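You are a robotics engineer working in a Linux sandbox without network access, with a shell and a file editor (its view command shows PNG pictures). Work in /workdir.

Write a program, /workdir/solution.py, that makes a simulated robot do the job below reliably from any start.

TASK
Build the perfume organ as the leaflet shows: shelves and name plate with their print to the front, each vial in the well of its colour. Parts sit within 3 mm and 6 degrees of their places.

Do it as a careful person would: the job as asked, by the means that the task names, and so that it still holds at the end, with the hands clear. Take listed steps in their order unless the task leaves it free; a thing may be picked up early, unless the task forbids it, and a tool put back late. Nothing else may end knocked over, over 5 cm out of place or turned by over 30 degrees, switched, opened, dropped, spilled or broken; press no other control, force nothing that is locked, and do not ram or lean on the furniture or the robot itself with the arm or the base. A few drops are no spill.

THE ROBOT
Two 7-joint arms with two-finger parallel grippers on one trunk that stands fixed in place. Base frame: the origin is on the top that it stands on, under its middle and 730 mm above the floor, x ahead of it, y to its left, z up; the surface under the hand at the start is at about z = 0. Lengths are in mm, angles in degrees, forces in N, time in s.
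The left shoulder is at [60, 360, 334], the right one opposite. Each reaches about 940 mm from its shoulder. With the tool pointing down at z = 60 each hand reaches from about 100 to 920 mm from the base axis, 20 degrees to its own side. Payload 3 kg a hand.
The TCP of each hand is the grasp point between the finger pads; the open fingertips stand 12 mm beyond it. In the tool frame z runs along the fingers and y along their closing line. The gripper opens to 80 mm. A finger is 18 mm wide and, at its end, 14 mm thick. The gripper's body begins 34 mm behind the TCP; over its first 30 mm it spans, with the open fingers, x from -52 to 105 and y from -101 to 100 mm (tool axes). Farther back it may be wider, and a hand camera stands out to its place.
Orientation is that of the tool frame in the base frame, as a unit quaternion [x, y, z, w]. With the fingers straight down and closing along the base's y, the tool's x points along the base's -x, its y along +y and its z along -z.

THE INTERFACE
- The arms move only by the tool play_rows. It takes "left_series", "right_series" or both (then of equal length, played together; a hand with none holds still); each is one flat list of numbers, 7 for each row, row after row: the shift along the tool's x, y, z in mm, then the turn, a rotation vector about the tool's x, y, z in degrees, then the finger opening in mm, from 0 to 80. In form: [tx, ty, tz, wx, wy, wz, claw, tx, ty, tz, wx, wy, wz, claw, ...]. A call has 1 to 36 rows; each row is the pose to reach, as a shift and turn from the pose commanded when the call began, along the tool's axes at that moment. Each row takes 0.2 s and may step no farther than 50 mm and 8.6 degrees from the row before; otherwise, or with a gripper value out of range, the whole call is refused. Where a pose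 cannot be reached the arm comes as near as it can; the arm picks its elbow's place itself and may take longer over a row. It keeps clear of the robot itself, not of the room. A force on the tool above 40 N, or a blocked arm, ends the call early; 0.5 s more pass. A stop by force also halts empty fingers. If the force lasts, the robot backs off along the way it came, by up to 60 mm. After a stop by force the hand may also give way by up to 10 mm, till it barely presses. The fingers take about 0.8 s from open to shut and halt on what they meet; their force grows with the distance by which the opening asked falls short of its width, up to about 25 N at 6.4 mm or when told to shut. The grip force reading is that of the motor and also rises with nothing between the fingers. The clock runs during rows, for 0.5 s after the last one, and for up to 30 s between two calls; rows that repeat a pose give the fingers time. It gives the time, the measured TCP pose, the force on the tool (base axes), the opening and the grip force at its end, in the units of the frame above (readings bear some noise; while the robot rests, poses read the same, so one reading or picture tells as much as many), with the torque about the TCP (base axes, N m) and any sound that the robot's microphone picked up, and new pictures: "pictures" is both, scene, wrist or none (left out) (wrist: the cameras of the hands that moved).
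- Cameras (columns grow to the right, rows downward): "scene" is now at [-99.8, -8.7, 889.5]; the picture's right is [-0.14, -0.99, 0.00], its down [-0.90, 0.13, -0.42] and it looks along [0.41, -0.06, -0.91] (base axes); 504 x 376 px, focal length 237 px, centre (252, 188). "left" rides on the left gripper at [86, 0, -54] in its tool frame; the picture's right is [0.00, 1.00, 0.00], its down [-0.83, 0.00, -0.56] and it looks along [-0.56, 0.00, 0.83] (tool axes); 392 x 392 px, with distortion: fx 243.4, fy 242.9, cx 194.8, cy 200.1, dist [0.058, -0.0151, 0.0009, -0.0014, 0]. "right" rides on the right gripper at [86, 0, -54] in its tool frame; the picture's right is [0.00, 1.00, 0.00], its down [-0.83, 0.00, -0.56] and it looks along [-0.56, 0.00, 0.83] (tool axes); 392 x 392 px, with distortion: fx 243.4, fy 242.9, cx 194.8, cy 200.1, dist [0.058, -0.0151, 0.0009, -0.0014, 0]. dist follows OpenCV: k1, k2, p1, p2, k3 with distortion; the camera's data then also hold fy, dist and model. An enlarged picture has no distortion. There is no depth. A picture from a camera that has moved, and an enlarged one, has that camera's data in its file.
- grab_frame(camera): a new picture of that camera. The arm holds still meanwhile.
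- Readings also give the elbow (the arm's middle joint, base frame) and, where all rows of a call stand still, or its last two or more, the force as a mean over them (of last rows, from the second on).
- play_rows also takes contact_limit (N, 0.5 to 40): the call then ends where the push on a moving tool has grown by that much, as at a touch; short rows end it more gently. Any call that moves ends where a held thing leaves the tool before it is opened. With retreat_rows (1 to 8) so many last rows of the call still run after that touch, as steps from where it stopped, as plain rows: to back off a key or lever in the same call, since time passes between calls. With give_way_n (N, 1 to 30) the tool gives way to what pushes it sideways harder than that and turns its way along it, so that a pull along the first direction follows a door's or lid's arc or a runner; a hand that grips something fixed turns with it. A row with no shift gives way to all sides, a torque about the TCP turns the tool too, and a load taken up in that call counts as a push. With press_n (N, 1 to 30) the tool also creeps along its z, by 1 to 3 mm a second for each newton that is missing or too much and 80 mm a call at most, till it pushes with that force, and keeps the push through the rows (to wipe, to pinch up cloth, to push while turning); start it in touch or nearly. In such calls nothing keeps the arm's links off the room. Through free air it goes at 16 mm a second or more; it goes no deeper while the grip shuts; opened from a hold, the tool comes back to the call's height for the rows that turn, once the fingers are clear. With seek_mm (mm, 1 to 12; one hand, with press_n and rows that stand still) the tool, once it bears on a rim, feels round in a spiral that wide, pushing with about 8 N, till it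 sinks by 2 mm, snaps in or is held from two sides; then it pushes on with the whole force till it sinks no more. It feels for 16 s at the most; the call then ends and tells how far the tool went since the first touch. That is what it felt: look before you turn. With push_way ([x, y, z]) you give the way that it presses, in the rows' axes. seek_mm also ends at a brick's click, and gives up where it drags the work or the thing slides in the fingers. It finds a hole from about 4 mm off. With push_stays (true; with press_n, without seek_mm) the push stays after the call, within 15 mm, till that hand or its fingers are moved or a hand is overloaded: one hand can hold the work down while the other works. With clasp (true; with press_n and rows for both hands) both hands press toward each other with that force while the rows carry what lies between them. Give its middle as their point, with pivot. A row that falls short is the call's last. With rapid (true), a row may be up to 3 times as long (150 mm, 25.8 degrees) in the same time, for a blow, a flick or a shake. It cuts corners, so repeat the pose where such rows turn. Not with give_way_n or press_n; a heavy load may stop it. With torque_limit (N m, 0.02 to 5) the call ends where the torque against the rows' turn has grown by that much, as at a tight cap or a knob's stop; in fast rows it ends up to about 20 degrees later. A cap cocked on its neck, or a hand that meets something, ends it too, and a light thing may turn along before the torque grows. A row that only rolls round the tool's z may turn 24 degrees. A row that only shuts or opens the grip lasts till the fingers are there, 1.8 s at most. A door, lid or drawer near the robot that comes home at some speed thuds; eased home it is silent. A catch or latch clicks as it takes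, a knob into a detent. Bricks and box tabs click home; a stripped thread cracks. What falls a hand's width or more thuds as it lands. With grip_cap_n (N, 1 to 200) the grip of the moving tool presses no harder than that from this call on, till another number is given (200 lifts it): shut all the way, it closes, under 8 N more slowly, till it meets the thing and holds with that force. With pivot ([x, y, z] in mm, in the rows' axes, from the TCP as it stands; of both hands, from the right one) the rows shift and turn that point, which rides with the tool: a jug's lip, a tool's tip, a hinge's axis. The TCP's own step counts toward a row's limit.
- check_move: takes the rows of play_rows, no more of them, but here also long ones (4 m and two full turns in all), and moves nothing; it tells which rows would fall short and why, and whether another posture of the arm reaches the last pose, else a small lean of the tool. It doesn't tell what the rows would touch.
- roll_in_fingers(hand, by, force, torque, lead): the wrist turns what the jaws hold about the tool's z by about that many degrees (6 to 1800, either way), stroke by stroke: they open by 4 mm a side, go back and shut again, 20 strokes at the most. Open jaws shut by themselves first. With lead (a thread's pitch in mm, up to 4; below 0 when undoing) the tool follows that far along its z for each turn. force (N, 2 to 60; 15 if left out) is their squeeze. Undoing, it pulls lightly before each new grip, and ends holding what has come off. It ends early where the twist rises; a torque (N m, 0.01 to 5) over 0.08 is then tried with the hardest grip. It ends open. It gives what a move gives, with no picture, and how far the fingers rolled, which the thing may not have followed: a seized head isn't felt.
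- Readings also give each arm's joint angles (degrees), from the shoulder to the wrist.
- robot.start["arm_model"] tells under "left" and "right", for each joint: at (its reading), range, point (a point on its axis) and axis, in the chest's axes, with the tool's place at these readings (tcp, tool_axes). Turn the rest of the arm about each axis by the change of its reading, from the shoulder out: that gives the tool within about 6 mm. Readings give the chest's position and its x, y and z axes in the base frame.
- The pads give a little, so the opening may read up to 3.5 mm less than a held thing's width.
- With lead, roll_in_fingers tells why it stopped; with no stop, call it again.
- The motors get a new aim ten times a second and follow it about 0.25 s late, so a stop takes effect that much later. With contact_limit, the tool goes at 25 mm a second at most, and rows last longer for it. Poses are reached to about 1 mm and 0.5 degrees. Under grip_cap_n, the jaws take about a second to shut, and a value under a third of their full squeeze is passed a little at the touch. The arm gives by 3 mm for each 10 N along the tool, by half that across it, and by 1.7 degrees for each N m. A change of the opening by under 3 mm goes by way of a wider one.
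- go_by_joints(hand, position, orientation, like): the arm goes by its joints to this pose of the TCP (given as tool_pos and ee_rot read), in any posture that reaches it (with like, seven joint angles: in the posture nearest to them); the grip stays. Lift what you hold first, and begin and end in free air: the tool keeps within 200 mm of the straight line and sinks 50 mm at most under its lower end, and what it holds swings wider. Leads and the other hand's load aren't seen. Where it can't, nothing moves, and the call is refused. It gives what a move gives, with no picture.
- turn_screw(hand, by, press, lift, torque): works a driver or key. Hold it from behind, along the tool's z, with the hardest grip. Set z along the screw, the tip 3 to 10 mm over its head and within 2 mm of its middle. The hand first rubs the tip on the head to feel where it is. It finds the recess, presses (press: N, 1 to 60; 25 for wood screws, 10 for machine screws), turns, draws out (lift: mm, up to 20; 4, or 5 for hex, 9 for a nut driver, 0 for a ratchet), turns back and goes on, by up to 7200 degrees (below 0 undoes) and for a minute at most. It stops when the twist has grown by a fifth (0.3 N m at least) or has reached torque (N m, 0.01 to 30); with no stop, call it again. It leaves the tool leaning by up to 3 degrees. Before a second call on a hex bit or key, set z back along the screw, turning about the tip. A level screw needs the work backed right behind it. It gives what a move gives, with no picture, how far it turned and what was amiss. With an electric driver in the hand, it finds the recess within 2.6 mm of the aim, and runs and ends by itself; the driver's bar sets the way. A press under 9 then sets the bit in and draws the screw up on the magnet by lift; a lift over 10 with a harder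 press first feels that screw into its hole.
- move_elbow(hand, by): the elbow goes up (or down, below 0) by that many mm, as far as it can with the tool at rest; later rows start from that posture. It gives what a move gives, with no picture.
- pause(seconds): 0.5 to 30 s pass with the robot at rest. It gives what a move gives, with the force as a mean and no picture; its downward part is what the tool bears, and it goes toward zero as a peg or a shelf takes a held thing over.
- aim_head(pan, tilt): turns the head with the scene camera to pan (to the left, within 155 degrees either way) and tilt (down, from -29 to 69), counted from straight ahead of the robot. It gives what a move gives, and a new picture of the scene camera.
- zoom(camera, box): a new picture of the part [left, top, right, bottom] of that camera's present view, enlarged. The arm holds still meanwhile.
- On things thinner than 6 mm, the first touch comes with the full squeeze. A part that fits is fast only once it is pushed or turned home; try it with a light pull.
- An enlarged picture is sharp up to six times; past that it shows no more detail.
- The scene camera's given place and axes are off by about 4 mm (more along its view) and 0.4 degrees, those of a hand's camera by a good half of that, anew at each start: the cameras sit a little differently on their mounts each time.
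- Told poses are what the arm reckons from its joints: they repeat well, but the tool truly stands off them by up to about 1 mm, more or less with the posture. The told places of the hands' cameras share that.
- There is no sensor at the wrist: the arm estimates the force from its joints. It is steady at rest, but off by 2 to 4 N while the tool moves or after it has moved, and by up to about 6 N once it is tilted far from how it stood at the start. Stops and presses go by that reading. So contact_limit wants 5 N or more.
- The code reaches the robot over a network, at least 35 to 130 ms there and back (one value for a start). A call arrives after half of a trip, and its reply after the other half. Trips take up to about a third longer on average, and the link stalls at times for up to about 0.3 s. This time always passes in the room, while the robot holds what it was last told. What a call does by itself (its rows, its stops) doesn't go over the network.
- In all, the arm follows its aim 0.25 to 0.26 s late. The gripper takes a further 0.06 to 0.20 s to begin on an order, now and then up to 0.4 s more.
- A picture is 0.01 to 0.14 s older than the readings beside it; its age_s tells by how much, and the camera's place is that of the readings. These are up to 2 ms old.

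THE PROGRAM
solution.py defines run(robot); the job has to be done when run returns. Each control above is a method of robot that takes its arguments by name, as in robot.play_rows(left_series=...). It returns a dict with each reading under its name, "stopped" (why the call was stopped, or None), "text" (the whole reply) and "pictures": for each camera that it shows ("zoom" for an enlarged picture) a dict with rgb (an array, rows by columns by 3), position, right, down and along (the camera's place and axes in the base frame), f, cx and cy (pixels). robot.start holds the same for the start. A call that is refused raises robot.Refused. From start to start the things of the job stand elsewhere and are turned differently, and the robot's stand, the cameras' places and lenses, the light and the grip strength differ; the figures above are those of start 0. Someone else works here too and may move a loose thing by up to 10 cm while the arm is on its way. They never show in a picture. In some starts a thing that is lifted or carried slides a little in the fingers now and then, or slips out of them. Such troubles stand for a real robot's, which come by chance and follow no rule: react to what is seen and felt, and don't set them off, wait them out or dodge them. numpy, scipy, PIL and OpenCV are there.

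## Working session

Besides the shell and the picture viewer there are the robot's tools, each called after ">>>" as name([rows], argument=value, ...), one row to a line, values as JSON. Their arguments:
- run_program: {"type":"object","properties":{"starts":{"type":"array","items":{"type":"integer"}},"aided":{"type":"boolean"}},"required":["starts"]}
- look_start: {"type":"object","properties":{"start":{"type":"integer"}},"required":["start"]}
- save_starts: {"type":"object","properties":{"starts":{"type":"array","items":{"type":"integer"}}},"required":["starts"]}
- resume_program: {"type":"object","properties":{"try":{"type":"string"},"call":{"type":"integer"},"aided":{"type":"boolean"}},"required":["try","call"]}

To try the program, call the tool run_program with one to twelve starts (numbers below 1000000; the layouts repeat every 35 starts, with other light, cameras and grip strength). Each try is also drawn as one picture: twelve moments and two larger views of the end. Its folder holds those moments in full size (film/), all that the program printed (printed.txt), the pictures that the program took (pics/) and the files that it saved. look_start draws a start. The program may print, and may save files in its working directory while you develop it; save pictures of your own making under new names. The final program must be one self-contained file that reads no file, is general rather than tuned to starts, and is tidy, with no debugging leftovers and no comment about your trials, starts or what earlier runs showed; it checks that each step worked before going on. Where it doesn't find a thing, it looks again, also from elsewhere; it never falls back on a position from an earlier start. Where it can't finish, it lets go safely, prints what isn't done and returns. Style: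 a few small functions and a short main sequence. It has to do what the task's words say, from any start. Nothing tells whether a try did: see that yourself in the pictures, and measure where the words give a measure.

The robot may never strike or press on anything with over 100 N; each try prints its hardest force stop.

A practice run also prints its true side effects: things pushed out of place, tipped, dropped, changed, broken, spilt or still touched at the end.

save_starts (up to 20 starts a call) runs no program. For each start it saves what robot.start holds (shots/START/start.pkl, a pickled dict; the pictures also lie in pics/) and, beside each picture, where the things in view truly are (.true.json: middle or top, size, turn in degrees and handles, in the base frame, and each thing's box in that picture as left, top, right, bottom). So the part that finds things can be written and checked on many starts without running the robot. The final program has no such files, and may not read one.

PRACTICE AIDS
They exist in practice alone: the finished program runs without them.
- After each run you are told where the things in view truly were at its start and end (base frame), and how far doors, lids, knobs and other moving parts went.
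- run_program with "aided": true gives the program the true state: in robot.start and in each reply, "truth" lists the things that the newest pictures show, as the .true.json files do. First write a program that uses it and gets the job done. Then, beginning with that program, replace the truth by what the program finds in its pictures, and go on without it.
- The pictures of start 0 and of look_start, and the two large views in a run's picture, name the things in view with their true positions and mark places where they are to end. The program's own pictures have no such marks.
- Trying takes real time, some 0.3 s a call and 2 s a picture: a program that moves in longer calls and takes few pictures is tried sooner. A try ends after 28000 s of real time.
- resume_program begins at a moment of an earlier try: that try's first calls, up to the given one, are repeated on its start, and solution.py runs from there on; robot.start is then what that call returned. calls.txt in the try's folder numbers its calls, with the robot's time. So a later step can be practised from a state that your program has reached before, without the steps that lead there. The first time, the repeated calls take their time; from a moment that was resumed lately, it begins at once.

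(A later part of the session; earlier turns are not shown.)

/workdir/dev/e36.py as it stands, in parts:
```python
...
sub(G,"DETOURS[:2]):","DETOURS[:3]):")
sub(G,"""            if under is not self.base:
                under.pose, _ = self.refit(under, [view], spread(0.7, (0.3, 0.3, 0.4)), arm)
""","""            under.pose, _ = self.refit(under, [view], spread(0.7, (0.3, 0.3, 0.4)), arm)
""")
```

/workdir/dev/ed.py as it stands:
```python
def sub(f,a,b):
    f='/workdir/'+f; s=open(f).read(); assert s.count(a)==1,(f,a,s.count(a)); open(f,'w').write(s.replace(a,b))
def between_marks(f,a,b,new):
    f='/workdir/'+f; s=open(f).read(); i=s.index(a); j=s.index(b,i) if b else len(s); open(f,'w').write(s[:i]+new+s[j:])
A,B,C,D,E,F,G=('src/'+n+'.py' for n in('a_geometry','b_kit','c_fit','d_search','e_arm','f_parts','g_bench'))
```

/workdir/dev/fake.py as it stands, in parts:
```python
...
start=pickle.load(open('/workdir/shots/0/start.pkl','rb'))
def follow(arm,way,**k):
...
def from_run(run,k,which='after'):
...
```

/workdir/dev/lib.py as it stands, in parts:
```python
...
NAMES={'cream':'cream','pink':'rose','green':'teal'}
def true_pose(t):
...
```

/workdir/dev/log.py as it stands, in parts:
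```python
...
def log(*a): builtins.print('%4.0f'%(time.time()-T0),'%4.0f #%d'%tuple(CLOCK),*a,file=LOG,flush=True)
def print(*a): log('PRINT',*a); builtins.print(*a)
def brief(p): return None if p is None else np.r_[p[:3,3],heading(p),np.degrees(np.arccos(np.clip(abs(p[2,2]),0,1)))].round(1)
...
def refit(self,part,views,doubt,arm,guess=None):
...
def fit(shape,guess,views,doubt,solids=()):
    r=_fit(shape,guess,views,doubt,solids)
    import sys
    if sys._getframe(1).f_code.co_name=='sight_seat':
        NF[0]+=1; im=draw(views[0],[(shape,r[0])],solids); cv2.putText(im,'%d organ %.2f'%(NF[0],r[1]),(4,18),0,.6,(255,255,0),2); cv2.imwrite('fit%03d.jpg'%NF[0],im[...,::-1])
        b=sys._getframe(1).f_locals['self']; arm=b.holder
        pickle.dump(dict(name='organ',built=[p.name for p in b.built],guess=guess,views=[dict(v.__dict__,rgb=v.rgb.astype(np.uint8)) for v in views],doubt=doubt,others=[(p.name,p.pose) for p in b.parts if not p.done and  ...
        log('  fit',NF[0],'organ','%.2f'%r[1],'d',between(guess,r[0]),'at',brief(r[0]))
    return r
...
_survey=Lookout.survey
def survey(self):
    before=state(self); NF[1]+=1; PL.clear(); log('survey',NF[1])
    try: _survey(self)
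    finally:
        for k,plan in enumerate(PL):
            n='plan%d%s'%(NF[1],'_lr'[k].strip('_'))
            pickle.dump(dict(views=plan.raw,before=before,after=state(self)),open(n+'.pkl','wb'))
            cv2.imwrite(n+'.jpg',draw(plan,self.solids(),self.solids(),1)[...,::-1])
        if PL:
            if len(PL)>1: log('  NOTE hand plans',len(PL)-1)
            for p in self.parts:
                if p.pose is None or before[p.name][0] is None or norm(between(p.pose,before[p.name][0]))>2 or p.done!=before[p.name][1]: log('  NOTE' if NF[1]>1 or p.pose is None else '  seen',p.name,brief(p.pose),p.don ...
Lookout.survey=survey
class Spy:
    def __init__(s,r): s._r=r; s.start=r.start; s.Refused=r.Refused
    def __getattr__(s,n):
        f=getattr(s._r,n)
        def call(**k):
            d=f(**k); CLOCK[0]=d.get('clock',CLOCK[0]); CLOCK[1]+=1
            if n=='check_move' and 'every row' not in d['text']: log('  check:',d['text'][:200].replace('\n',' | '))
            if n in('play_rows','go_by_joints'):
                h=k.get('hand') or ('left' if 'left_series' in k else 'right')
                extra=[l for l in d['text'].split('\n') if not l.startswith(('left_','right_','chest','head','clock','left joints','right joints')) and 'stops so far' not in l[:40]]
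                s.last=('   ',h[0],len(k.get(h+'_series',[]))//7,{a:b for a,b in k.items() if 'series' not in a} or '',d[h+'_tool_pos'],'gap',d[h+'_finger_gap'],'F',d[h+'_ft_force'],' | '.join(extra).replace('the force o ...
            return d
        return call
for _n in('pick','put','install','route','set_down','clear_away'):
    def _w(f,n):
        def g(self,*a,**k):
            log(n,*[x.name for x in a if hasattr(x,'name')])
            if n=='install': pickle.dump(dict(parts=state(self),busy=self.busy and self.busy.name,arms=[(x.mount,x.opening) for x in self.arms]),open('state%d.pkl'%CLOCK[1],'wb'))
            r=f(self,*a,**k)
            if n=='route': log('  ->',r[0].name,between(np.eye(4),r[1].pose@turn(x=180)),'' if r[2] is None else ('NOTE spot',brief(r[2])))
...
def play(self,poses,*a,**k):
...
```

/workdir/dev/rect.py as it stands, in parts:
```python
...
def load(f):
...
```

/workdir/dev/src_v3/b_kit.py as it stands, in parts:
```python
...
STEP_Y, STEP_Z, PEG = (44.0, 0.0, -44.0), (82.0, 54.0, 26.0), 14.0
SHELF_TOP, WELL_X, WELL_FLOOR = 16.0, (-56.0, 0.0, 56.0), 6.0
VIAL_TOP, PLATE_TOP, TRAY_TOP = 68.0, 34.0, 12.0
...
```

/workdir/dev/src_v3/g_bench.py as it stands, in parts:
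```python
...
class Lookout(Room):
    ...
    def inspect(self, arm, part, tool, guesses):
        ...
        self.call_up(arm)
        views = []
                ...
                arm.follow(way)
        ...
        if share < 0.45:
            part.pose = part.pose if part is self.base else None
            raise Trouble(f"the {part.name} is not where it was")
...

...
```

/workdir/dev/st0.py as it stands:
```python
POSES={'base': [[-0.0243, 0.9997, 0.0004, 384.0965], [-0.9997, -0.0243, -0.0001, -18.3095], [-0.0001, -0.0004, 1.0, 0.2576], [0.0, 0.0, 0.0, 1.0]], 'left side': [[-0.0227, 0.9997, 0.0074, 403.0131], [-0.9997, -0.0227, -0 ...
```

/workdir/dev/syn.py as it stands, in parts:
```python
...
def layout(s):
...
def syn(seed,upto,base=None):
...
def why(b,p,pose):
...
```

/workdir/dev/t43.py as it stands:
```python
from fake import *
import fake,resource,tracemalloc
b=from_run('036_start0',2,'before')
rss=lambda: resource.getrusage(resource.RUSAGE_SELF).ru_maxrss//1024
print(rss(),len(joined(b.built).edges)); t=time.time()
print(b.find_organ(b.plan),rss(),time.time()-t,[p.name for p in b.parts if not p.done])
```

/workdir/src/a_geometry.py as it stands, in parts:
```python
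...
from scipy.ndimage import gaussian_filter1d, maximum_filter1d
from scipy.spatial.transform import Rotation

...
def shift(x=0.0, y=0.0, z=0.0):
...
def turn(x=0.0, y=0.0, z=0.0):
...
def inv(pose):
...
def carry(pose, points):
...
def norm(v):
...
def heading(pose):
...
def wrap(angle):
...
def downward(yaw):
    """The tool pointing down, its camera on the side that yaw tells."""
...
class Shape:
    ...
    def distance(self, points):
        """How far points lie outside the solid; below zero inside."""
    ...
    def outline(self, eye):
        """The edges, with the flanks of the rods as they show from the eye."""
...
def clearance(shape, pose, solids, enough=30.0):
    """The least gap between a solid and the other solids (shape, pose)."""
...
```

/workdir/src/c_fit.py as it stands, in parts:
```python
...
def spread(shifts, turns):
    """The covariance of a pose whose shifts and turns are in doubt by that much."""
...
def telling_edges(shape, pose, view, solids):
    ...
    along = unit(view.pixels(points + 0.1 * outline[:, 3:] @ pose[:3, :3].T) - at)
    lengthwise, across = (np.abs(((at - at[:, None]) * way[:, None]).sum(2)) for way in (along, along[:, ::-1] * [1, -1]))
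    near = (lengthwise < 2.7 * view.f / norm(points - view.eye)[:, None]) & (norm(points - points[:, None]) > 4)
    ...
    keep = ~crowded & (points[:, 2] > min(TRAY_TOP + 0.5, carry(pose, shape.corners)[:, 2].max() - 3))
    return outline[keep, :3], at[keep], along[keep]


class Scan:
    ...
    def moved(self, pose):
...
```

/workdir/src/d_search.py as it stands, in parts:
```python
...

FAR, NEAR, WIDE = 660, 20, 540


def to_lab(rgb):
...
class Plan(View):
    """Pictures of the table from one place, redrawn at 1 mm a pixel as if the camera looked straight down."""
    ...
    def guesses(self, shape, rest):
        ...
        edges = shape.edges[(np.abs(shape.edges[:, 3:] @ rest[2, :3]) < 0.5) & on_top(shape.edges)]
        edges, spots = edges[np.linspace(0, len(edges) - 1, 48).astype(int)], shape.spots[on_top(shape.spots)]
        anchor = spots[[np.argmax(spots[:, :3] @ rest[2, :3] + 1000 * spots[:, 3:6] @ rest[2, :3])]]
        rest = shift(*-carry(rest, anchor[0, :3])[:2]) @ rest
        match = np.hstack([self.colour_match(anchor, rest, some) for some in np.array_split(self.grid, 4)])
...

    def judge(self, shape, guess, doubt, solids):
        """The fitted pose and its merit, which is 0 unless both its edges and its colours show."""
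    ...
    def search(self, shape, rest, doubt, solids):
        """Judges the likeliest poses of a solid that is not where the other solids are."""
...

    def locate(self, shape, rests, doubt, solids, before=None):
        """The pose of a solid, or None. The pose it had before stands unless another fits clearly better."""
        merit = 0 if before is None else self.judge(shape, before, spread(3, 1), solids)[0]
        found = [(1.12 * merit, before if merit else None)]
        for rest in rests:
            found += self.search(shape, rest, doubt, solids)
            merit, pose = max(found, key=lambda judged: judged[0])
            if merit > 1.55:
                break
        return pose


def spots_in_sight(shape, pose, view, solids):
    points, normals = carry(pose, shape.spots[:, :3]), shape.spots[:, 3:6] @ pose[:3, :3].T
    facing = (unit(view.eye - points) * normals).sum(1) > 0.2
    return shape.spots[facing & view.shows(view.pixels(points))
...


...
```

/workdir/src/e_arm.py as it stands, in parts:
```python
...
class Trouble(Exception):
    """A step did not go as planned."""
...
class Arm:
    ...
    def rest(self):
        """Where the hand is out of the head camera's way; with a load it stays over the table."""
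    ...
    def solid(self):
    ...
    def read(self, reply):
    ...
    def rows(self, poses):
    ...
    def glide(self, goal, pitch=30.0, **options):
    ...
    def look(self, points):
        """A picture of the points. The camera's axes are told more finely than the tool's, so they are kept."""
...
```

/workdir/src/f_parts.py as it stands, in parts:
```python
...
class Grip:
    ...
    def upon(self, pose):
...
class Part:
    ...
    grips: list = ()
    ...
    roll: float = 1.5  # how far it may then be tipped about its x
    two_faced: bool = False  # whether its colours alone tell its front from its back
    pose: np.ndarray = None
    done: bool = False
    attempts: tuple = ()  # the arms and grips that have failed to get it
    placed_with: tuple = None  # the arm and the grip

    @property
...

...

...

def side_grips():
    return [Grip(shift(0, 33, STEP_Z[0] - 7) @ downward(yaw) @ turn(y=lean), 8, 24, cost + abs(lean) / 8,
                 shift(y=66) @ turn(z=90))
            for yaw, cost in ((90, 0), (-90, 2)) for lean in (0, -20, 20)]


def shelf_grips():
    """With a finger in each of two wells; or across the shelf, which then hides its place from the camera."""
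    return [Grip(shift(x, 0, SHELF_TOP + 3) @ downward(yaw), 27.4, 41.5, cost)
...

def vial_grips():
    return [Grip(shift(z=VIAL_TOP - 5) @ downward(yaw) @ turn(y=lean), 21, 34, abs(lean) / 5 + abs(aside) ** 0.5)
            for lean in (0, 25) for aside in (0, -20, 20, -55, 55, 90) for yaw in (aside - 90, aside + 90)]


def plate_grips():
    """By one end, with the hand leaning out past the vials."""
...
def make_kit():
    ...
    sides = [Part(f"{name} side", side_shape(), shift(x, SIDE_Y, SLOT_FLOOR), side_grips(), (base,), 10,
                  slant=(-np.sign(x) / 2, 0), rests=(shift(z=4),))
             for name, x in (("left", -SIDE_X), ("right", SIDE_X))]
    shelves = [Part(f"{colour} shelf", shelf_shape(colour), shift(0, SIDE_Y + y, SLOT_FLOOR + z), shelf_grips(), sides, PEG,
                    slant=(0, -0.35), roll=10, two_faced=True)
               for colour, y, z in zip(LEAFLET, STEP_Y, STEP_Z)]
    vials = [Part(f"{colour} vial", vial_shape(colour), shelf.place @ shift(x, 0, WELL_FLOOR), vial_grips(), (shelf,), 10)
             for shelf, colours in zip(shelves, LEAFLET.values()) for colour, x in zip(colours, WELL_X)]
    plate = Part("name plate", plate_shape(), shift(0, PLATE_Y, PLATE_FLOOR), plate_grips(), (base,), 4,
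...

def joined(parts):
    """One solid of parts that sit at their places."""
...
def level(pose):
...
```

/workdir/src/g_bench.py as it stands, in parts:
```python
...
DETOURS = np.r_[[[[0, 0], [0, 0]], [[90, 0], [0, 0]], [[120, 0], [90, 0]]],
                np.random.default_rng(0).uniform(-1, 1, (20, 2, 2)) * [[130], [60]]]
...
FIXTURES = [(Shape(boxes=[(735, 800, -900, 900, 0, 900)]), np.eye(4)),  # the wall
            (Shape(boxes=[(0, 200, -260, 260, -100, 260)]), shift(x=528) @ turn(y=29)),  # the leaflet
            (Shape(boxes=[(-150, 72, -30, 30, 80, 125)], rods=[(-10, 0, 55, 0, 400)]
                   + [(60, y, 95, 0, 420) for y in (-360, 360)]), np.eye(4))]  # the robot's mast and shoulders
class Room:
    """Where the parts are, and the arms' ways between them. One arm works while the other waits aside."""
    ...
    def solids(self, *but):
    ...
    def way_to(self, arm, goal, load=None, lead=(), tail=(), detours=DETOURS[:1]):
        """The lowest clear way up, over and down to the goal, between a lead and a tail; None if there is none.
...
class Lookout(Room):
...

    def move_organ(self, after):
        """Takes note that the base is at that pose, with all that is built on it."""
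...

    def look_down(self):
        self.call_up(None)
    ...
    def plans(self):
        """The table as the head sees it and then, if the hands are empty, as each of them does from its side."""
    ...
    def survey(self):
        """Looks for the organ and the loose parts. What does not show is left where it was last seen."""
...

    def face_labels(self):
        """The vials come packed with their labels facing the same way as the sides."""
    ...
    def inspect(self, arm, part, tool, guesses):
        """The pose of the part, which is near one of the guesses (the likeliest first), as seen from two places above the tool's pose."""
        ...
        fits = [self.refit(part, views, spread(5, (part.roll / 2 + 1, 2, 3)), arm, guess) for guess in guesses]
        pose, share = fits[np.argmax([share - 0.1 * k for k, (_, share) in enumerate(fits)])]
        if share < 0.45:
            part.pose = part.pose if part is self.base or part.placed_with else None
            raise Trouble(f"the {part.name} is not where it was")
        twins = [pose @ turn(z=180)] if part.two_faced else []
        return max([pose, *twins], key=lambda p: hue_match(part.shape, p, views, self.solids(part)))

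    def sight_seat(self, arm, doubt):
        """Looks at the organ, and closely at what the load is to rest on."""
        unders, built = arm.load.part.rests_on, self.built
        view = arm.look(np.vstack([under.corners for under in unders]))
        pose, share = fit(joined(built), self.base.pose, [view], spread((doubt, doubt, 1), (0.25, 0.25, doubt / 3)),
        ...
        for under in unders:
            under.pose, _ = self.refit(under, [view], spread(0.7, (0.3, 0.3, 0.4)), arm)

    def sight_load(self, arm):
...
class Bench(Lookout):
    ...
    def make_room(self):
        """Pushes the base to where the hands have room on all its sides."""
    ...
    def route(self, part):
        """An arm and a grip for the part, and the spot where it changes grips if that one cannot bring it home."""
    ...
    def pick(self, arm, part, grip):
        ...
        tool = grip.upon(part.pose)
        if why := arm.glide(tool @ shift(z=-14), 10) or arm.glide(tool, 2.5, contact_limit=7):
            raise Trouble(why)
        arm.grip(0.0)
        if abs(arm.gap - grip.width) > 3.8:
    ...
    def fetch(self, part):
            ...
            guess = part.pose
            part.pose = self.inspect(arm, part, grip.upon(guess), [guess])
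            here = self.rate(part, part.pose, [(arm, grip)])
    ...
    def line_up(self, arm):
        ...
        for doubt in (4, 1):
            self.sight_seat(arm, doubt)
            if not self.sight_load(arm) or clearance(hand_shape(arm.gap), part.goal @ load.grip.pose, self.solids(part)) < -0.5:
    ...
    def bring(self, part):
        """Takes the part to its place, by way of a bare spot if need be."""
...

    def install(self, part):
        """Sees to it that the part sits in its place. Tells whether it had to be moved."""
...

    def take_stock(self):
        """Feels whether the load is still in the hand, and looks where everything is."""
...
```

```bash
cd /workdir/runs; python3 - <<'E'
import re,glob
for f in sorted(glob.glob('03[356]*/log.txt')):
    L=open(f).read().split('\n'); fits=[]
    for l in L:
        m=re.search(r'#(\d+) +fit (\d+) (.*?) ([01]\.\d\d) d \[(.*?)\]',l)
        if m: fits.append((m[1],m[2],m[3],float(m[4]),[float(x) for x in m[5].split()]))
    for a,b,c in zip(fits,fits[1:],fits[2:]):
        if a[0]==b[0]==c[0] and a[2]==b[2]==c[2]:
            s=[a[3],b[3]-.03,c[3]-.2]; k=s.index(max(s))
            if k or a[3]<.7: print(f.split('/')[0],a[1],a[2],[x[3] for x in (a,b,c)],k,(a,b,c)[k][4])
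E
```

```text
033_start12 39 cream shelf [0.66, 0.66, 0.65] 0 [-0.09, 1.31, 0.12, 0.27, -0.08, 0.05]
033_start12 45 cream shelf [0.66, 0.66, 0.65] 0 [0.03, 0.01, -0.05, 0.14, -0.04, -0.01]
033_start15 4 left side [0.96, 1.0, 1.0] 1 [-0.03, -0.42, 1.26, -0.4, 0.19, 0.05]
033_start15 30 cream shelf [0.17, 0.18, 0.08] 0 [0.02, 0.09, -0.18, -0.11, -0.09, 0.03]
033_start15 36 cream shelf [0.21, 0.23, 0.52] 2 [-5.04, -0.47, -15.04, -0.55, 9.49, -0.1]
033_start15 42 cream shelf [0.55, 0.55, 0.56] 0 [-0.1, -0.43, 0.04, -0.26, -0.08, -0.1]
033_start15 74 teal shelf [0.87, 0.95, 0.97] 1 [-0.06, 0.34, 0.45, 1.39, 0.2, 0.06]
033_start5 59 rose shelf [0.41, 0.41, 0.55] 0 [0.07, 0.15, 0.01, -0.01, -0.07, 0.1]
033_start5 62 rose shelf [0.39, 0.49, 0.66] 2 [-0.1, 3.57, -1.91, 21.23, -0.03, 0.02]
033_start5 99 rose shelf [0.3, 0.37, 0.69] 2 [-0.02, 3.74, -2.2, 21.91, -0.16, 0.21]
033_start5 102 rose shelf [0.83, 0.97, 0.95] 1 [0.01, -0.08, -0.32, 2.04, 0.15, -0.18]
033_start7 20 right side [0.9, 0.96, 0.94] 1 [0.15, 0.48, -0.5, 0.06, -0.08, 0.03]
033_start7 31 cream shelf [0.5, 0.99, 0.99] 1 [0.48, 0.65, -4.28, 0.27, -0.03, 0.01]
033_start7 47 rose shelf [0.61, 0.89, 0.89] 1 [0.05, -0.33, -4.15, 0.5, -0.59, 0.19]
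033_start7 59 rose shelf [0.35, 0.52, 0.52] 1 [0.22, -0.01, -3.14, -0.46, -0.69, 0.82]
033_start7 62 rose shelf [0.52, 0.55, 0.91] 2 [-0.27, 2.12, 2.71, 10.94, 0.76, -0.59]
033_start7 70 rose shelf [0.39, 0.98, 0.98] 1 [0.19, 0.33, -4.03, 1.1, 0.06, -0.13]
033_start7 82 rose shelf [0.38, 0.34, 0.35] 0 [-0.29, 0.03, -0.21, 0.0, -0.05, 0.02]
033_start7 85 rose shelf [0.37, 0.4, 0.39] 0 [-0.24, -0.0, -0.08, 0.09, -0.26, 0.2]
033_start7 93 rose shelf [0.9, 0.98, 0.98] 1 [-0.58, 0.18, -2.54, 0.38, 0.33, -0.06]
033_start7 99 rose shelf [0.87, 0.95, 0.94] 1 [0.39, 0.4, 1.2, 0.65, -1.44, 0.41]
033_start7 102 rose shelf [0.44, 1.0, 0.99] 1 [-0.67, -0.01, -5.44, 2.02, 1.38, -0.54]
035_start7 31 cream shelf [0.81, 0.93, 0.92] 1 [0.06, 0.18, -2.0, 0.15, -0.89, 0.3]
035_start7 207 blue vial [0.69, 0.99, 0.99] 1 [-0.12, 0.29, -3.02, 0.14, 0.05, 0.0]
036_start0 10 left side [0.92, 0.96, 1.0] 1 [-0.02, 0.26, -0.47, 0.68, -0.01, -0.03]
036_start10 145 purple vial [0.46, 0.54, 0.59] 1 [-0.17, 1.39, -3.71, 1.66, -0.08, -0.0]
036_start10 150 purple vial [0.23, 1.0, 0.79] 1 [-0.08, -0.77, -8.93, -1.28, 0.03, 0.0]
036_start11 32 cream shelf [0.58, 0.65, 1.0] 2 [-0.74, 0.47, -5.52, 0.02, 3.64, 0.5]
036_start14 64 teal shelf [0.37, 0.99, 0.98] 1 [-0.41, 0.06, -6.18, 0.34, 3.76, 0.08]
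036_start15 31 cream shelf [0.19, 0.46, 0.19] 1 [1.5, -0.59, -6.58, -0.28, 3.41, 0.44]
036_start17 55 rose shelf [0.46, 0.94, 0.94] 1 [-0.09, 0.08, -4.81, -0.55, -0.39, -0.09]
036_start18 35 cream shelf [0.39, 0.39, 0.59] 0 [-0.55, 0.23, -0.18, 0.01, -0.03, 0.01]
036_start4 34 cream shelf [0.53, 0.77, 0.97] 2 [0.31, 2.19, -0.29, 5.69, 0.24, 0.24]
036_start4 153 white vial [0.55, 0.95, 0.95] 1 [0.21, 1.25, 1.07, 2.44, -0.08, 0.01]
036_start4 167 black vial [0.65, 0.91, 0.91] 1 [0.19, 0.32, 3.54, -0.41, 0.17, 0.0]
036_start6 168 black vial [0.56, 0.61, 0.56] 1 [0.9, 0.08, -1.95, -0.3, -0.32, -0.0]
036_start6 173 black vial [0.62, 0.96, 0.66] 1 [0.06, 0.11, -7.04, 0.65, -0.1, -0.0]
036_start6 208 name plate [0.7, 0.77, 0.97] 2 [3.74, 0.3, 8.81, -0.09, 1.45, 0.09]
```

```bash
cd /workdir/dev; cp -r ../src src_v4; cat > e37.py <<'E'
from ed import *
sub(A,"from scipy.spatial.transform","from scipy.spatial import cKDTree\nfrom scipy.spatial.transform")
between_marks(C,"    lengthwise, across = (np.abs(((at - at[:, None])","    return outline[keep, :3]","""    pitch = 2.7 * view.f / norm(points - view.eye)
    pairs = cKDTree(at).query_pairs(3.5 + pitch.max(initial=0), output_type="ndarray")
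    i, j = np.vstack([pairs, pairs[:, ::-1]]).T
    lengthwise, across = (np.abs(((at[j] - at[i]) * way).sum(1)) for way in (along[i], along[i, ::-1] * [1, -1]))
    abreast = (lengthwise < pitch[i]) & (np.abs((along[i] * along[j]).sum(1)) > 0.98) & (norm(points[j] - points[i]) > 4)
    keep = points[:, 2] > min(TRAY_TOP + 0.5, carry(pose, shape.corners)[:, 2].max() - 3)
    keep[i[abreast & (across > 0.8) & (across < 3.5)]] = False
""")
sub(D,"""        edges, spots = edges[np.linspace(0, len(edges) - 1, 48).astype(int)], shape.spots[on_top(shape.spots)]
        anchor = spots[[np.argmax(spots[:, :3] @ rest[2, :3] + 1000 * spots[:, 3:6] @ rest[2, :3])]]
""","""        spots = shape.spots[on_top(shape.spots)]
        anchor = spots[[np.argmax(spots[:, :3] @ rest[2, :3] + 1000 * spots[:, 3:6] @ rest[2, :3])]]
        edges, spots = (rows[np.linspace(0, len(rows) - 1, min(48, len(rows))).astype(int)] for rows in (edges, spots))
""")
E
python3 e37.py; python3 t43.py; cat > t44.py <<'E'
# survey regression: merits of the true and of the best false pose
from fake import *
import fake,json
from syn import layout
def truth(s):
    P={}; sides=[]
    for t in layout(s%35):
        n=t['name']
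        if 'base' in n: P['base']=true_pose(t)
        if 'side' in n: sides.append(true_pose(t))
        if 'shelf' in n: P[NAMES[n.split()[0]]+' shelf']=true_pose(t)
        if 'vial' in n: P[n.split()[0]+' vial']=true_pose(t)
        if 'plate' in n: P['name plate']=true_pose(t)
    return P,sides
_s=Plan.search; F=[]
def search(self,*a):
    r=list(_s(self,*a)); F.append((a[0],r)); return r
Plan.search=search
for run in sys.argv[1:]:
    b=from_run(run,1,'before'); P,sides=truth(int(run.split('start')[1])); F.clear(); t=time.time()
    b.plans=lambda:[b.plan]; b.survey(); out=[]
    for p in b.parts:
        r=sum([x for s,x in F if s is p.shape or (p is b.base and s not in [q.shape for q in b.parts])],[])
        T=sides if 'side' in p.name else [P[p.name]] if p.name in P else []
        ok=lambda q:any(norm((q-t)[:2,3])<18 and ('vial' in p.name or abs(wrap(heading(q)-heading(t)))<12) for t in T)
        tr=max([m for m,q in r if ok(q)] or [0]); fa=max([m for m,q in r if not ok(q)] or [0])
        out.append('%s %.2f/%.2f%s'%(p.name[:2]+p.name.split()[-1][:1],tr,fa,'' if tr>fa else '!!'))
    print(run,'%.0fs'%(time.time()-t),' '.join(out),flush=True)
E
ls -d ../runs/03[356]_* | xargs -n1 basename | grep -v "033_start\(5\|7\|11\|15\)$" | xargs -P2 -n1 timeout 280 python3 t44.py
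```

```text
219 4858
True 289 12.457871913909912 ['name plate']
033_start16 50s bab 1.73/1.36 les 1.76/1.31 ris 1.71/1.31 crs 1.79/1.38 ros 2.09/1.68 tes 2.15/1.76 yev 2.15/0.00 orv 2.14/0.00 grv 2.33/0.00 piv 1.99/0.00 puv 2.27/0.00 whv 1.97/0.00 blv 1.76/0.00 rev 2.18/0.00 blv 2.40/0.00 nap 2.43/1.86
033_start12 50s bab 1.81/1.46 les 1.78/1.29 ris 1.77/1.35 crs 2.37/2.14 ros 2.14/1.68 tes 2.26/1.76 yev 2.20/1.14 orv 2.11/0.00 grv 2.38/0.00 piv 2.11/0.00 puv 2.34/0.00 whv 2.05/0.00 blv 1.93/0.00 rev 2.16/0.00 blv 2.33/0.00 nap 2.42/1.90
036_start0 48s bab 1.74/1.39 les 1.77/0.00 ris 1.70/0.00 crs 2.33/1.74 ros 2.07/1.65 tes 2.50/2.17 yev 2.14/0.00 orv 2.21/1.30 grv 2.36/0.00 piv 2.03/0.00 puv 2.28/0.00 whv 2.08/0.00 blv 1.92/0.00 rev 2.20/0.00 blv 2.38/0.00 nap 2.47/2.11
035_start7 50s bab 1.76/1.42 les 1.74/0.00 ris 1.74/0.00 crs 2.15/2.07 ros 2.16/1.68 tes 2.26/1.82 yev 2.20/0.00 orv 2.23/0.97 grv 2.41/0.97 piv 2.07/0.91 puv 2.33/0.97 whv 2.13/0.00 blv 1.97/0.98 rev 2.22/0.00 blv 2.40/0.80 nap 2.55/2.19
036_start10 49s bab 1.74/1.42 les 1.71/0.00 ris 1.70/0.00 crs 1.86/1.45 ros 2.10/1.55 tes 2.14/1.78 yev 2.09/1.22 orv 2.10/0.81 grv 2.18/0.00 piv 1.98/0.00 puv 2.21/0.00 whv 1.94/0.00 blv 1.79/0.00 rev 2.19/1.38 blv 2.26/0.00 nap 1.95/1.75
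036_start11 47s bab 1.68/1.33 les 1.73/0.00 ris 1.73/0.00 crs 2.53/2.28 ros 2.15/1.72 tes 2.22/1.80 yev 2.15/0.00 orv 2.14/1.38 grv 2.37/0.00 piv 2.04/0.00 puv 2.32/0.00 whv 2.10/1.23 blv 1.84/0.00 rev 2.17/0.00 blv 2.45/0.00 nap 2.38/1.94
036_start14 49s bab 1.80/1.46 les 1.76/1.37 ris 1.75/1.37 crs 2.57/2.29 ros 2.45/1.87 tes 2.58/2.27 yev 2.27/0.00 orv 2.28/1.36 grv 2.44/0.00 piv 2.17/1.20 puv 2.46/0.00 whv 2.15/0.00 blv 1.89/0.00 rev 2.15/0.00 blv 2.39/0.00 nap 2.52/2.16
036_start15 48s bab 1.76/1.39 les 1.77/0.00 ris 1.74/0.00 crs 2.47/2.20 ros 2.14/1.70 tes 2.19/1.78 yev 2.06/0.72 orv 2.17/1.41 grv 2.21/0.00 piv 1.97/0.00 puv 2.31/0.00 whv 2.09/0.00 blv 1.83/0.00 rev 2.04/0.00 blv 2.37/0.00 nap 2.29/1.97
036_start17 47s bab 1.81/1.48 les 1.70/1.03 ris 1.67/1.03 crs 2.11/1.71 ros 2.21/1.70 tes 2.29/1.83 yev 2.19/0.00 orv 2.19/0.00 grv 2.32/0.00 piv 2.09/1.37 puv 2.32/0.00 whv 2.01/0.00 blv 1.91/0.00 rev 2.17/0.00 blv 2.35/0.00 nap 2.51/2.18
036_start18 46s bab 1.78/1.46 les 1.77/1.44 ris 1.75/1.44 crs 0.00/1.29!! ros 2.21/1.72 tes 0.00/1.11!! yev 2.22/1.21 orv 2.21/0.00 grv 2.40/0.00 piv 2.05/1.25 puv 2.34/0.00 whv 2.11/1.22 blv 1.97/0.00 rev 2.14/0.00 blv 2.35/0.00 nap 2.49/2.16
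036_start19 44s bab 1.77/1.46 les 1.84/1.38 ris 1.72/1.38 crs 2.41/1.84 ros 2.10/1.55 tes 2.32/1.79 yev 2.14/0.00 orv 2.17/0.88 grv 2.32/0.00 piv 2.06/0.00 puv 2.27/0.00 whv 2.13/0.00 blv 1.96/0.00 rev 2.19/0.00 blv 2.36/0.00 nap 2.35/1.99
036_start4 48s bab 1.80/1.43 les 1.76/1.41 ris 1.74/1.41 crs 2.52/2.26 ros 2.15/1.68 tes 2.24/1.78 yev 2.21/0.00 orv 2.19/1.30 grv 2.41/0.00 piv 2.14/0.00 puv 2.42/0.00 whv 2.16/1.20 blv 1.90/0.00 rev 2.20/0.00 blv 2.39/0.00 nap 2.49/2.14
036_start5 49s bab 1.71/1.40 les 1.78/0.00 ris 1.75/0.00 crs 2.39/1.97 ros 2.09/1.68 tes 2.19/1.78 yev 2.02/0.00 orv 2.12/0.00 grv 2.36/0.00 piv 1.99/0.00 puv 2.31/0.00 whv 2.07/1.25 blv 1.84/0.00 rev 2.14/0.00 blv 2.38/0.00 nap 2.31/1.99
036_start6 48s bab 1.84/1.45 les 1.75/1.26 ris 1.70/1.26 crs 2.34/1.75 ros 2.09/1.69 tes 2.15/1.83 yev 2.11/0.00 orv 2.15/1.34 grv 2.23/0.00 piv 1.94/1.24 puv 2.32/0.00 whv 2.06/0.00 blv 1.92/0.00 rev 2.14/0.00 blv 2.39/0.00 nap 2.29/1.81
036_start8 32s bab 1.74/1.39 les 1.69/1.42 ris 1.62/1.42 crs 2.42/2.03 ros 2.27/1.79 tes 2.05/1.52 yev 2.11/0.76 orv 2.29/0.00 grv 2.35/0.00 piv 2.11/0.00 puv 2.35/0.00 whv 2.12/0.00 blv 1.87/0.00 rev 2.22/0.00 blv 2.40/0.00 nap 2.38/2.05
```

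```bash
cd /workdir/dev; cat > e38.py <<'E'
from ed import *
# search
sub(D,"FAR, NEAR, WIDE = 660, 20, 540\n","FAR, NEAR, WIDE = 660, 20, 540\nSURE = 1.55  # the merit from which a pose is beyond doubt\n")
between_marks(D,"    def locate(","\n\ndef spots_in_sight",'''    def locate(self, shape, rests, doubt, solids, before=None):
        """The best merit and pose of a solid. The pose it had before stands unless another fits clearly better."""
        found = [(0 if before is None else 1.12 * self.judge(shape, before, spread(3, 1), solids)[0], before)]
        for rest in rests:
            found += self.search(shape, rest, doubt, solids)
            merit, pose = max(found, key=lambda judged: judged[0])
            if merit > SURE:
                break
        return merit, pose
''')
# parts
sub(F,"""    two_faced: bool = False  # whether its colours alone tell its front from its back
""","""    repeats: tuple = ()  # shifts along its x by which its outline may be mistaken; colours alone then tell its front
""")
sub(F,"""    placed_with: tuple = None  # the arm and the grip
""","""    placed_with: tuple = None  # the arm and the grip, for as long as it is taken to be in its place
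""")
sub(F,"""def side_grips():
    return [Grip(shift(0, 33, STEP_Z[0] - 7) @ downward(yaw) @ turn(y=lean), 8, 24, cost + abs(lean) / 8,
                 shift(y=66) @ turn(z=90))
            for yaw, cost in ((90, 0), (-90, 2)) for lean in (0, -20, 20)]
""","""def side_grips():
    \"\"\"By the faces of its top step; or aslant across that step, to stand it up when it has fallen over.\"\"\"
    return [Grip(shift(0, 33, STEP_Z[0] - 7) @ downward(yaw) @ turn(y=lean), 8, 24, cost + abs(lean) / 8,
                 shift(y=66) @ turn(z=90))
            for yaw, cost in ((90, 0), (-90, 2)) for lean in (0, -20, 20)] \\
        + [Grip(shift(x, STEP_Y[0], STEP_Z[0] - 5) @ downward(yaw) @ turn(y=-45), 44, 54, 12, homing=False)
           for x, yaw in ((12.7, 0), (-12.7, 180))]
""")
sub(F,"""def vial_grips():
    return [Grip(shift(z=VIAL_TOP - 5) @ downward(yaw) @ turn(y=lean), 21, 34, abs(lean) / 5 + abs(aside) ** 0.5)
            for lean in (0, 25) for aside in (0, -20, 20, -55, 55, 90) for yaw in (aside - 90, aside + 90)]
""","""def vial_grips():
    \"\"\"By its cap; the last grip is aslant, to stand it up when it has fallen over.\"\"\"
    return [Grip(shift(z=VIAL_TOP - 5) @ downward(yaw) @ turn(y=lean), 21, 34, abs(lean) / 5 + abs(aside) ** 0.5)
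            for lean in (0, 25) for aside in (0, -20, 20, -55, 55, 90) for yaw in (aside - 90, aside + 90)] \\
        + [Grip(shift(0, -3.2, VIAL_TOP - 1) @ downward(-90) @ turn(y=-45), 21, 40, 12, homing=False)]
""")
sub(F,"rests=(shift(z=4),))\n             for name","rests=(shift(z=4), shift(z=10) @ turn(y=90), shift(z=10) @ turn(y=-90)))\n             for name")
sub(F,"roll=10, two_faced=True)","roll=10, repeats=WELL_X[::2])")
sub(F,"vial_grips(), (shelf,), 10)\n","vial_grips(), (shelf,), 10,\n                  rests=(shift(z=8), shift(z=20) @ turn(x=-90)))\n")
# bench
between_marks(G,"    def move_organ(","    def look_down",'''    def move_organ(self, pose):
        """Takes note that the base is at that pose, with all that has been put on it."""
        self.base.pose = level(pose)
        for part in self.parts:
            if part.placed_with:
                part.pose = self.base.pose @ part.place

''')
between_marks(G,"    def survey(","    def face_labels",'''    def survey(self):
        """Looks for the organ and the loose parts, from elsewhere too while one of them is in doubt."""
        loose = [] if self.holder else [part for part in self.parts[1:] if part.pose is None or not part.placed_with]
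        merits, found = dict.fromkeys(sorted(loose, key=lambda p: -len(p.rests_on) - len(p.shape.rods)), 0), False
        for plan in self.plans():
            found = found or self.find_organ(plan)
            for part in list(merits):
                doubt = spread((3, 3, 1.5), (part.roll, part.roll / 3 + 1, 2))
                merit, pose = plan.locate(part.shape, part.rests, doubt, self.solids(*merits) + FIXTURES, part.pose)
                if merit > merits[part]:
                    merits[part], part.pose = merit, pose
                    part.placed_with = part.placed_with if part.placed_with and part.seated else None
                if merit > SURE:
                    del merits[part]
            if found and not merits:
                break
        if self.base.pose is None:
            raise Trouble("the base is not to be seen")

    def find_organ(self, plan):
        """Finds the base with what is built on it; of these parts, the topmost are in doubt unless they show."""
        built = self.built
        merit, pose = plan.locate(joined(built), self.base.rests, spread((3, 3, 1), (0.3, 0.3, 1.5)), FIXTURES, self.base.pose)
        if not merit:
            return False
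        self.move_organ(pose)
        for part in () if self.holder else built[1:]:
            if not any(part in other.rests_on for other in built):
                part.done = plan.judge(part.shape, part.pose, spread(3, 1), self.solids(part))[0] > 0
        return True

''')
sub(G,"np.argmax([share - 0.1 * k for k,","np.argmax([share - 0.1 * (k > 0) for k,")
sub(G,"part.pose = part.pose if part is self.base or part.placed_with else None","part.pose = part.pose if part is self.base else None")
sub(G,"if part.two_faced else","if part.repeats else")
between_marks(G,"    def sight_seat(","        view = arm.look(np.vstack",'''    def sight_seat(self, arm, part, doubt):
        """Looks at the organ, and closely at what the part is to rest on."""
        unders, built = part.rests_on, self.built
''')
sub(G,"""            under.pose, _ = self.refit(under, [view], spread(0.7, (0.3, 0.3, 0.4)), arm)
""","""            if under is not self.base:
                under.pose, _ = self.refit(under, [view], spread(0.7, (0.3, 0.3, 0.4)), arm)
""")
sub(G,"self.sight_seat(arm, doubt)","self.sight_seat(arm, part, doubt)")
sub(G,"""        if why := arm.glide(tool @ shift(z=-14), 10) or arm.glide(tool, 2.5, contact_limit=7):
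            raise Trouble(why)
""","""        why = arm.glide(tool @ shift(z=-14), 10) or arm.glide(tool, 2.5, contact_limit=7)
        if why and norm((arm.pose - tool)[:3, 3]) > 3:
            raise Trouble(why)
""")
sub(G,"part, grip.upon(guess), [guess])","part, grip.upon(guess), [guess @ shift(x) for x in (0, *part.repeats)])")
between_marks(G,"    def install(","    def take_stock",'''    def verify(self, part):
        """Looks whether the part sits in its place; before it is taken for loose, the organ is looked at again."""
        arm, grip = part.placed_with
        part.pose = pose = self.inspect(arm, part, part.goal @ grip.pose, [part.seat, shift(z=part.depth) @ part.goal])
        if not part.seated:
            part.placed_with = None
            self.sight_seat(arm, part, 4)
        if not part.seated:
            raise Trouble(f"the {part.name} does not sit right")
        part.done, part.placed_with = True, (arm, grip)

    def install(self, part):
        """Sees to it that the part sits in its place. Tells whether it had to be moved."""
        if part.pose is None:
            raise Trouble(f"the {part.name} is not to be seen")
        if moved := not part.placed_with:
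            self.make_room()
            self.bring(part)
        self.verify(part)
        return moved

''')
sub(G,"part.pose = pose = self.inspect","part.pose = self.inspect")
E
python3 e38.py; grep -n "sight_seat" log.py; python3 - <<'E'
import pickle
print({tuple(pickle.load(open(f'/workdir/shots/{s}/start.pkl','rb'))['left_tool_pos'])[0]:s for s in range(20)})
E
```

```text
34:    if sys._getframe(1).f_code.co_name=='sight_seat':
{622.7: 0, 507.9: 1, 613.9: 2, 601.5: 3, 561.9: 4, 588.1: 5, 639.1: 6, 557.9: 7, 587.2: 8, 548.5: 9, 510.3: 10, 520.9: 11, 654.8: 12, 512.6: 13, 546.9: 14, 654.4: 15, 521.0: 16, 673.5: 17, 493.2: 18, 530.7: 19}
```

```bash
cd /workdir/dev; sed -i "s/arm=b.holder/arm=sys._getframe(1).f_locals['arm']/" log.py; cat > m_drop.py <<'E'
STARTS={622.7: 0, 507.9: 1, 613.9: 2, 601.5: 3, 561.9: 4, 588.1: 5, 639.1: 6, 557.9: 7, 587.2: 8, 548.5: 9, 510.3: 10, 520.9: 11, 654.8: 12, 512.6: 13, 546.9: 14, 654.4: 15, 521.0: 16, 673.5: 17, 493.2: 18, 530.7: 19}
SAB=dict(n=0,seen=set())
_travel=Room.travel
def travel(self,arm,goal):
    if 'kind' not in SAB:
        s=STARTS.get(arm.robot.start['left_tool_pos'][0],0); SAB.update(kind=KINDS.get(s,'shelf'),rng=np.random.default_rng(s+SEED))
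    if arm.load and SAB['kind'] in arm.load.part.name and arm.load.part.name not in SAB['seen'] and len(SAB['seen'])<3:
        way=self.way_to(arm,goal,arm.load,detours=DETOURS)
        if way and len(way)>6:
            SAB['seen'].add(arm.load.part.name); k=int(SAB['rng'].integers(1,len(way)-1)); name=arm.load.part.name
            arm.follow(way[:k]); log('NOTE DROP',name,brief(arm.load.part.pose))
            arm.play(way[k:k+2],arm.gap+5); arm.play([arm.aim]*2); arm.play([arm.aim]*2,0.0)
            raise Trouble('dropped '+name)
    return _travel(self,arm,goal)
Room.travel=travel
_install=Bench.install
class Enough(BaseException): pass
def install(self,part):
    if part.name=={'side':'cream shelf','shelf':'yellow vial','vial':'pink vial'}[SAB['kind']]: raise Enough
    return _install(self,part)
Bench.install=install
_run2=run
def run(robot):
    try: _run2(robot)
    except Enough: print('enough')
KINDS={1:'side',2:'side',3:'side',9:'side',13:'shelf',18:'shelf',12:'shelf',16:'shelf',0:'vial',4:'vial',19:'vial',15:'vial'}; SEED=0
E
cat > t45.py <<'E'
# planner check with toppled parts
from syn import *
import fake
for seed in range(int(sys.argv[1]),int(sys.argv[2])):
  r=np.random.default_rng(seed)
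  for name in ('left side','orange vial'):
    b,p=syn(seed,name,340)
    while 1:
        rest=p.rests[r.integers(1,len(p.rests))]
        p.pose=shift(r.uniform(200,480),r.uniform(-300,100),-6)@turn(z=r.uniform(0,360))@rest
        if any(sh.distance(carry(inv(po),p.pose[:3,3][None]*[1,1,0]+[0,0,1]))[0]<30 for sh,po in b.plan.trays[:2]): p.pose=shift(z=12)@p.pose
        if clearance(p.shape,p.pose,b.solids(p))>2: break
    t=time.time()
    try: arm,g,spot=b.route(p); res=(arm.name,p.grips.index(g),brief(spot)[:4])
    except Trouble as e: res='FAIL'
    print(seed,name,p.pose[:3,3].round(),'top toward %.0f'%np.degrees(np.arctan2(p.pose[1,2],p.pose[0,2])),res,'%.0fs'%(time.time()-t),flush=True)
    if res=='FAIL':
        gs=p.grips; p.grips=[g for g in gs if not g.homing]; why(b,p,p.pose)
E
(timeout 500 python3 t45.py 0 8 > a.txt 2>&1 & timeout 500 python3 t45.py 8 16 > b.txt 2>&1; wait); cat a.txt b.txt
```

```text
0 left side [352.  74.   4.] top toward 114 FAIL 0s
 0 g-9; 1 g-25;
0 orange vial [201.  43.  14.] top toward 102 FAIL 1s
 0 g-41;
1 left side [457. -24.   4.] top toward 0 FAIL 0s
 0 g-86; 1 g-100;
1 orange vial [ 222. -105.   14.] top toward 167 FAIL 1s
 0 g-47;
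2 left side [ 229. -219.   16.] top toward 138 FAIL 0s
 0 g-41; 1 g-25;
2 orange vial [ 441. -125.   14.] top toward 51 FAIL 1s
 0 g-42;
3 left side [ 430. -129.    4.] top toward -87 FAIL 0s
 0 g-51; 1 g-26;
3 orange vial [ 396. -183.   26.] top toward 44 FAIL 1s
 0 g-6;
4 left side [ 334. -128.    4.] top toward -76 FAIL 0s
 0 g-25; 1 g-22;
4 orange vial [ 476. -152.   26.] top toward 79 FAIL 1s
 0 g-37;
5 left side [205. -17.   4.] top toward -180 FAIL 0s
 0 g-48; 1 g-25;
5 orange vial [ 424. -206.   26.] top toward -155 FAIL 1s
 0 g-21;
6 left side [ 212. -212.   16.] top toward -160 FAIL 0s
 0 g-25; 1 g-93;
6 orange vial [373.  94.  14.] top toward 71 ('left', 24, array([294., 100.,   0.,  90.])) 6s
7 left side [ 467. -122.    4.] top toward -7 FAIL 0s
 0 g-99; 1 g-92;
7 orange vial [ 446. -135.   14.] top toward 62 FAIL 1s
 0 g-37;
8 left side [ 476. -173.   16.] top toward 104 FAIL 0s
 0 g-29; 1 g-82;
8 orange vial [ 268. -197.   26.] top toward 157 FAIL 1s
 0 g-6;
9 left side [ 218. -298.   16.] top toward 119 FAIL 0s
 0 g8 l e-36 c15 r e4 c-161; 1 g-25;
9 orange vial [476.  53.  14.] top toward 59 FAIL 1s
 0 g-66;
10 left side [ 447. -131.    4.] top toward -60 FAIL 0s
 0 g-99; 1 g-77;
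10 orange vial [295. -92.  14.] top toward -72 FAIL 1s
 0 g-22;
11 left side [ 236. -113.    4.] top toward -80 FAIL 0s
 0 g-16; 1 g-25;
11 orange vial [ 256. -162.   26.] top toward -101 FAIL 1s
 0 g-18;
12 left side [465.  77.   4.] top toward -9 FAIL 0s
 0 g-86; 1 g-100;
12 orange vial [223.  59.  14.] top toward -90 FAIL 1s
 0 g-25;
13 left side [479. -45.   4.] top toward 42 FAIL 0s
 0 g-98; 1 g-63;
13 orange vial [ 200. -197.   14.] top toward -118 FAIL 1s
 0 g-85;
14 left side [ 209. -238.   16.] top toward 134 FAIL 0s
 0 g-43; 1 g-25;
14 orange vial [ 458. -162.   26.] top toward 2 FAIL 1s
 0 g-73;
15 left side [249.  77.   4.] top toward 91 FAIL 0s
 0 g-25; 1 g-1;
15 orange vial [204. -85.  14.] top toward 166 FAIL 1s
 0 g-44;
```

```bash
cd /workdir; ls; wc -l src/*.py; ls dev | head -150 | tr '\n' ' '
```

```text
dev
pics
runs
shots
solution.py
src
start0
  161 src/a_geometry.py
   78 src/b_kit.py
  149 src/c_fit.py
  125 src/d_search.py
  185 src/e_arm.py
  148 src/f_parts.py
  452 src/g_bench.py
 1298 total
a.txt b.txt base.py build.py cache_10.pkl cache_12.pkl cache_14.pkl cache_15.pkl cache_19.pkl cache_3.pkl cache_4.pkl cache_5.pkl cache_6.pkl cache_8.pkl e1.py e2.py e3.py e30.py e31.py e32.py e33.py e34.py e35.py e36.py e37.py e38.py ed.py fake.py feas.py feas2.py feas3.py kin.py lib.py log.py m.png m2.png m_aid.py m_cal.py m_drag.py m_drop.py m_pl.py m_probe.py many.sh mont.py rect.py refine.py sheet.py src_v1 src_v2 src_v3 src_v4 st0.py stress.py sum.sh surveyed.pkl syn.py t1.py t10.py t11.py t12.py t13.py t14.py t15.py t16.py t17.py t18.py t19.py t2.py t20.py t21.py t22.py t23.py t24.py t25.py t26.py t27.py t3.py t30.py t31.py t32.py t33.py t34.py t35.py t36.py t37.py t38.py t39.py t4.py t40.py t41.py t42.py t43.py t44.py t45.py t5.py t6.py t7.py t8.py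 t9.py x.py 
```

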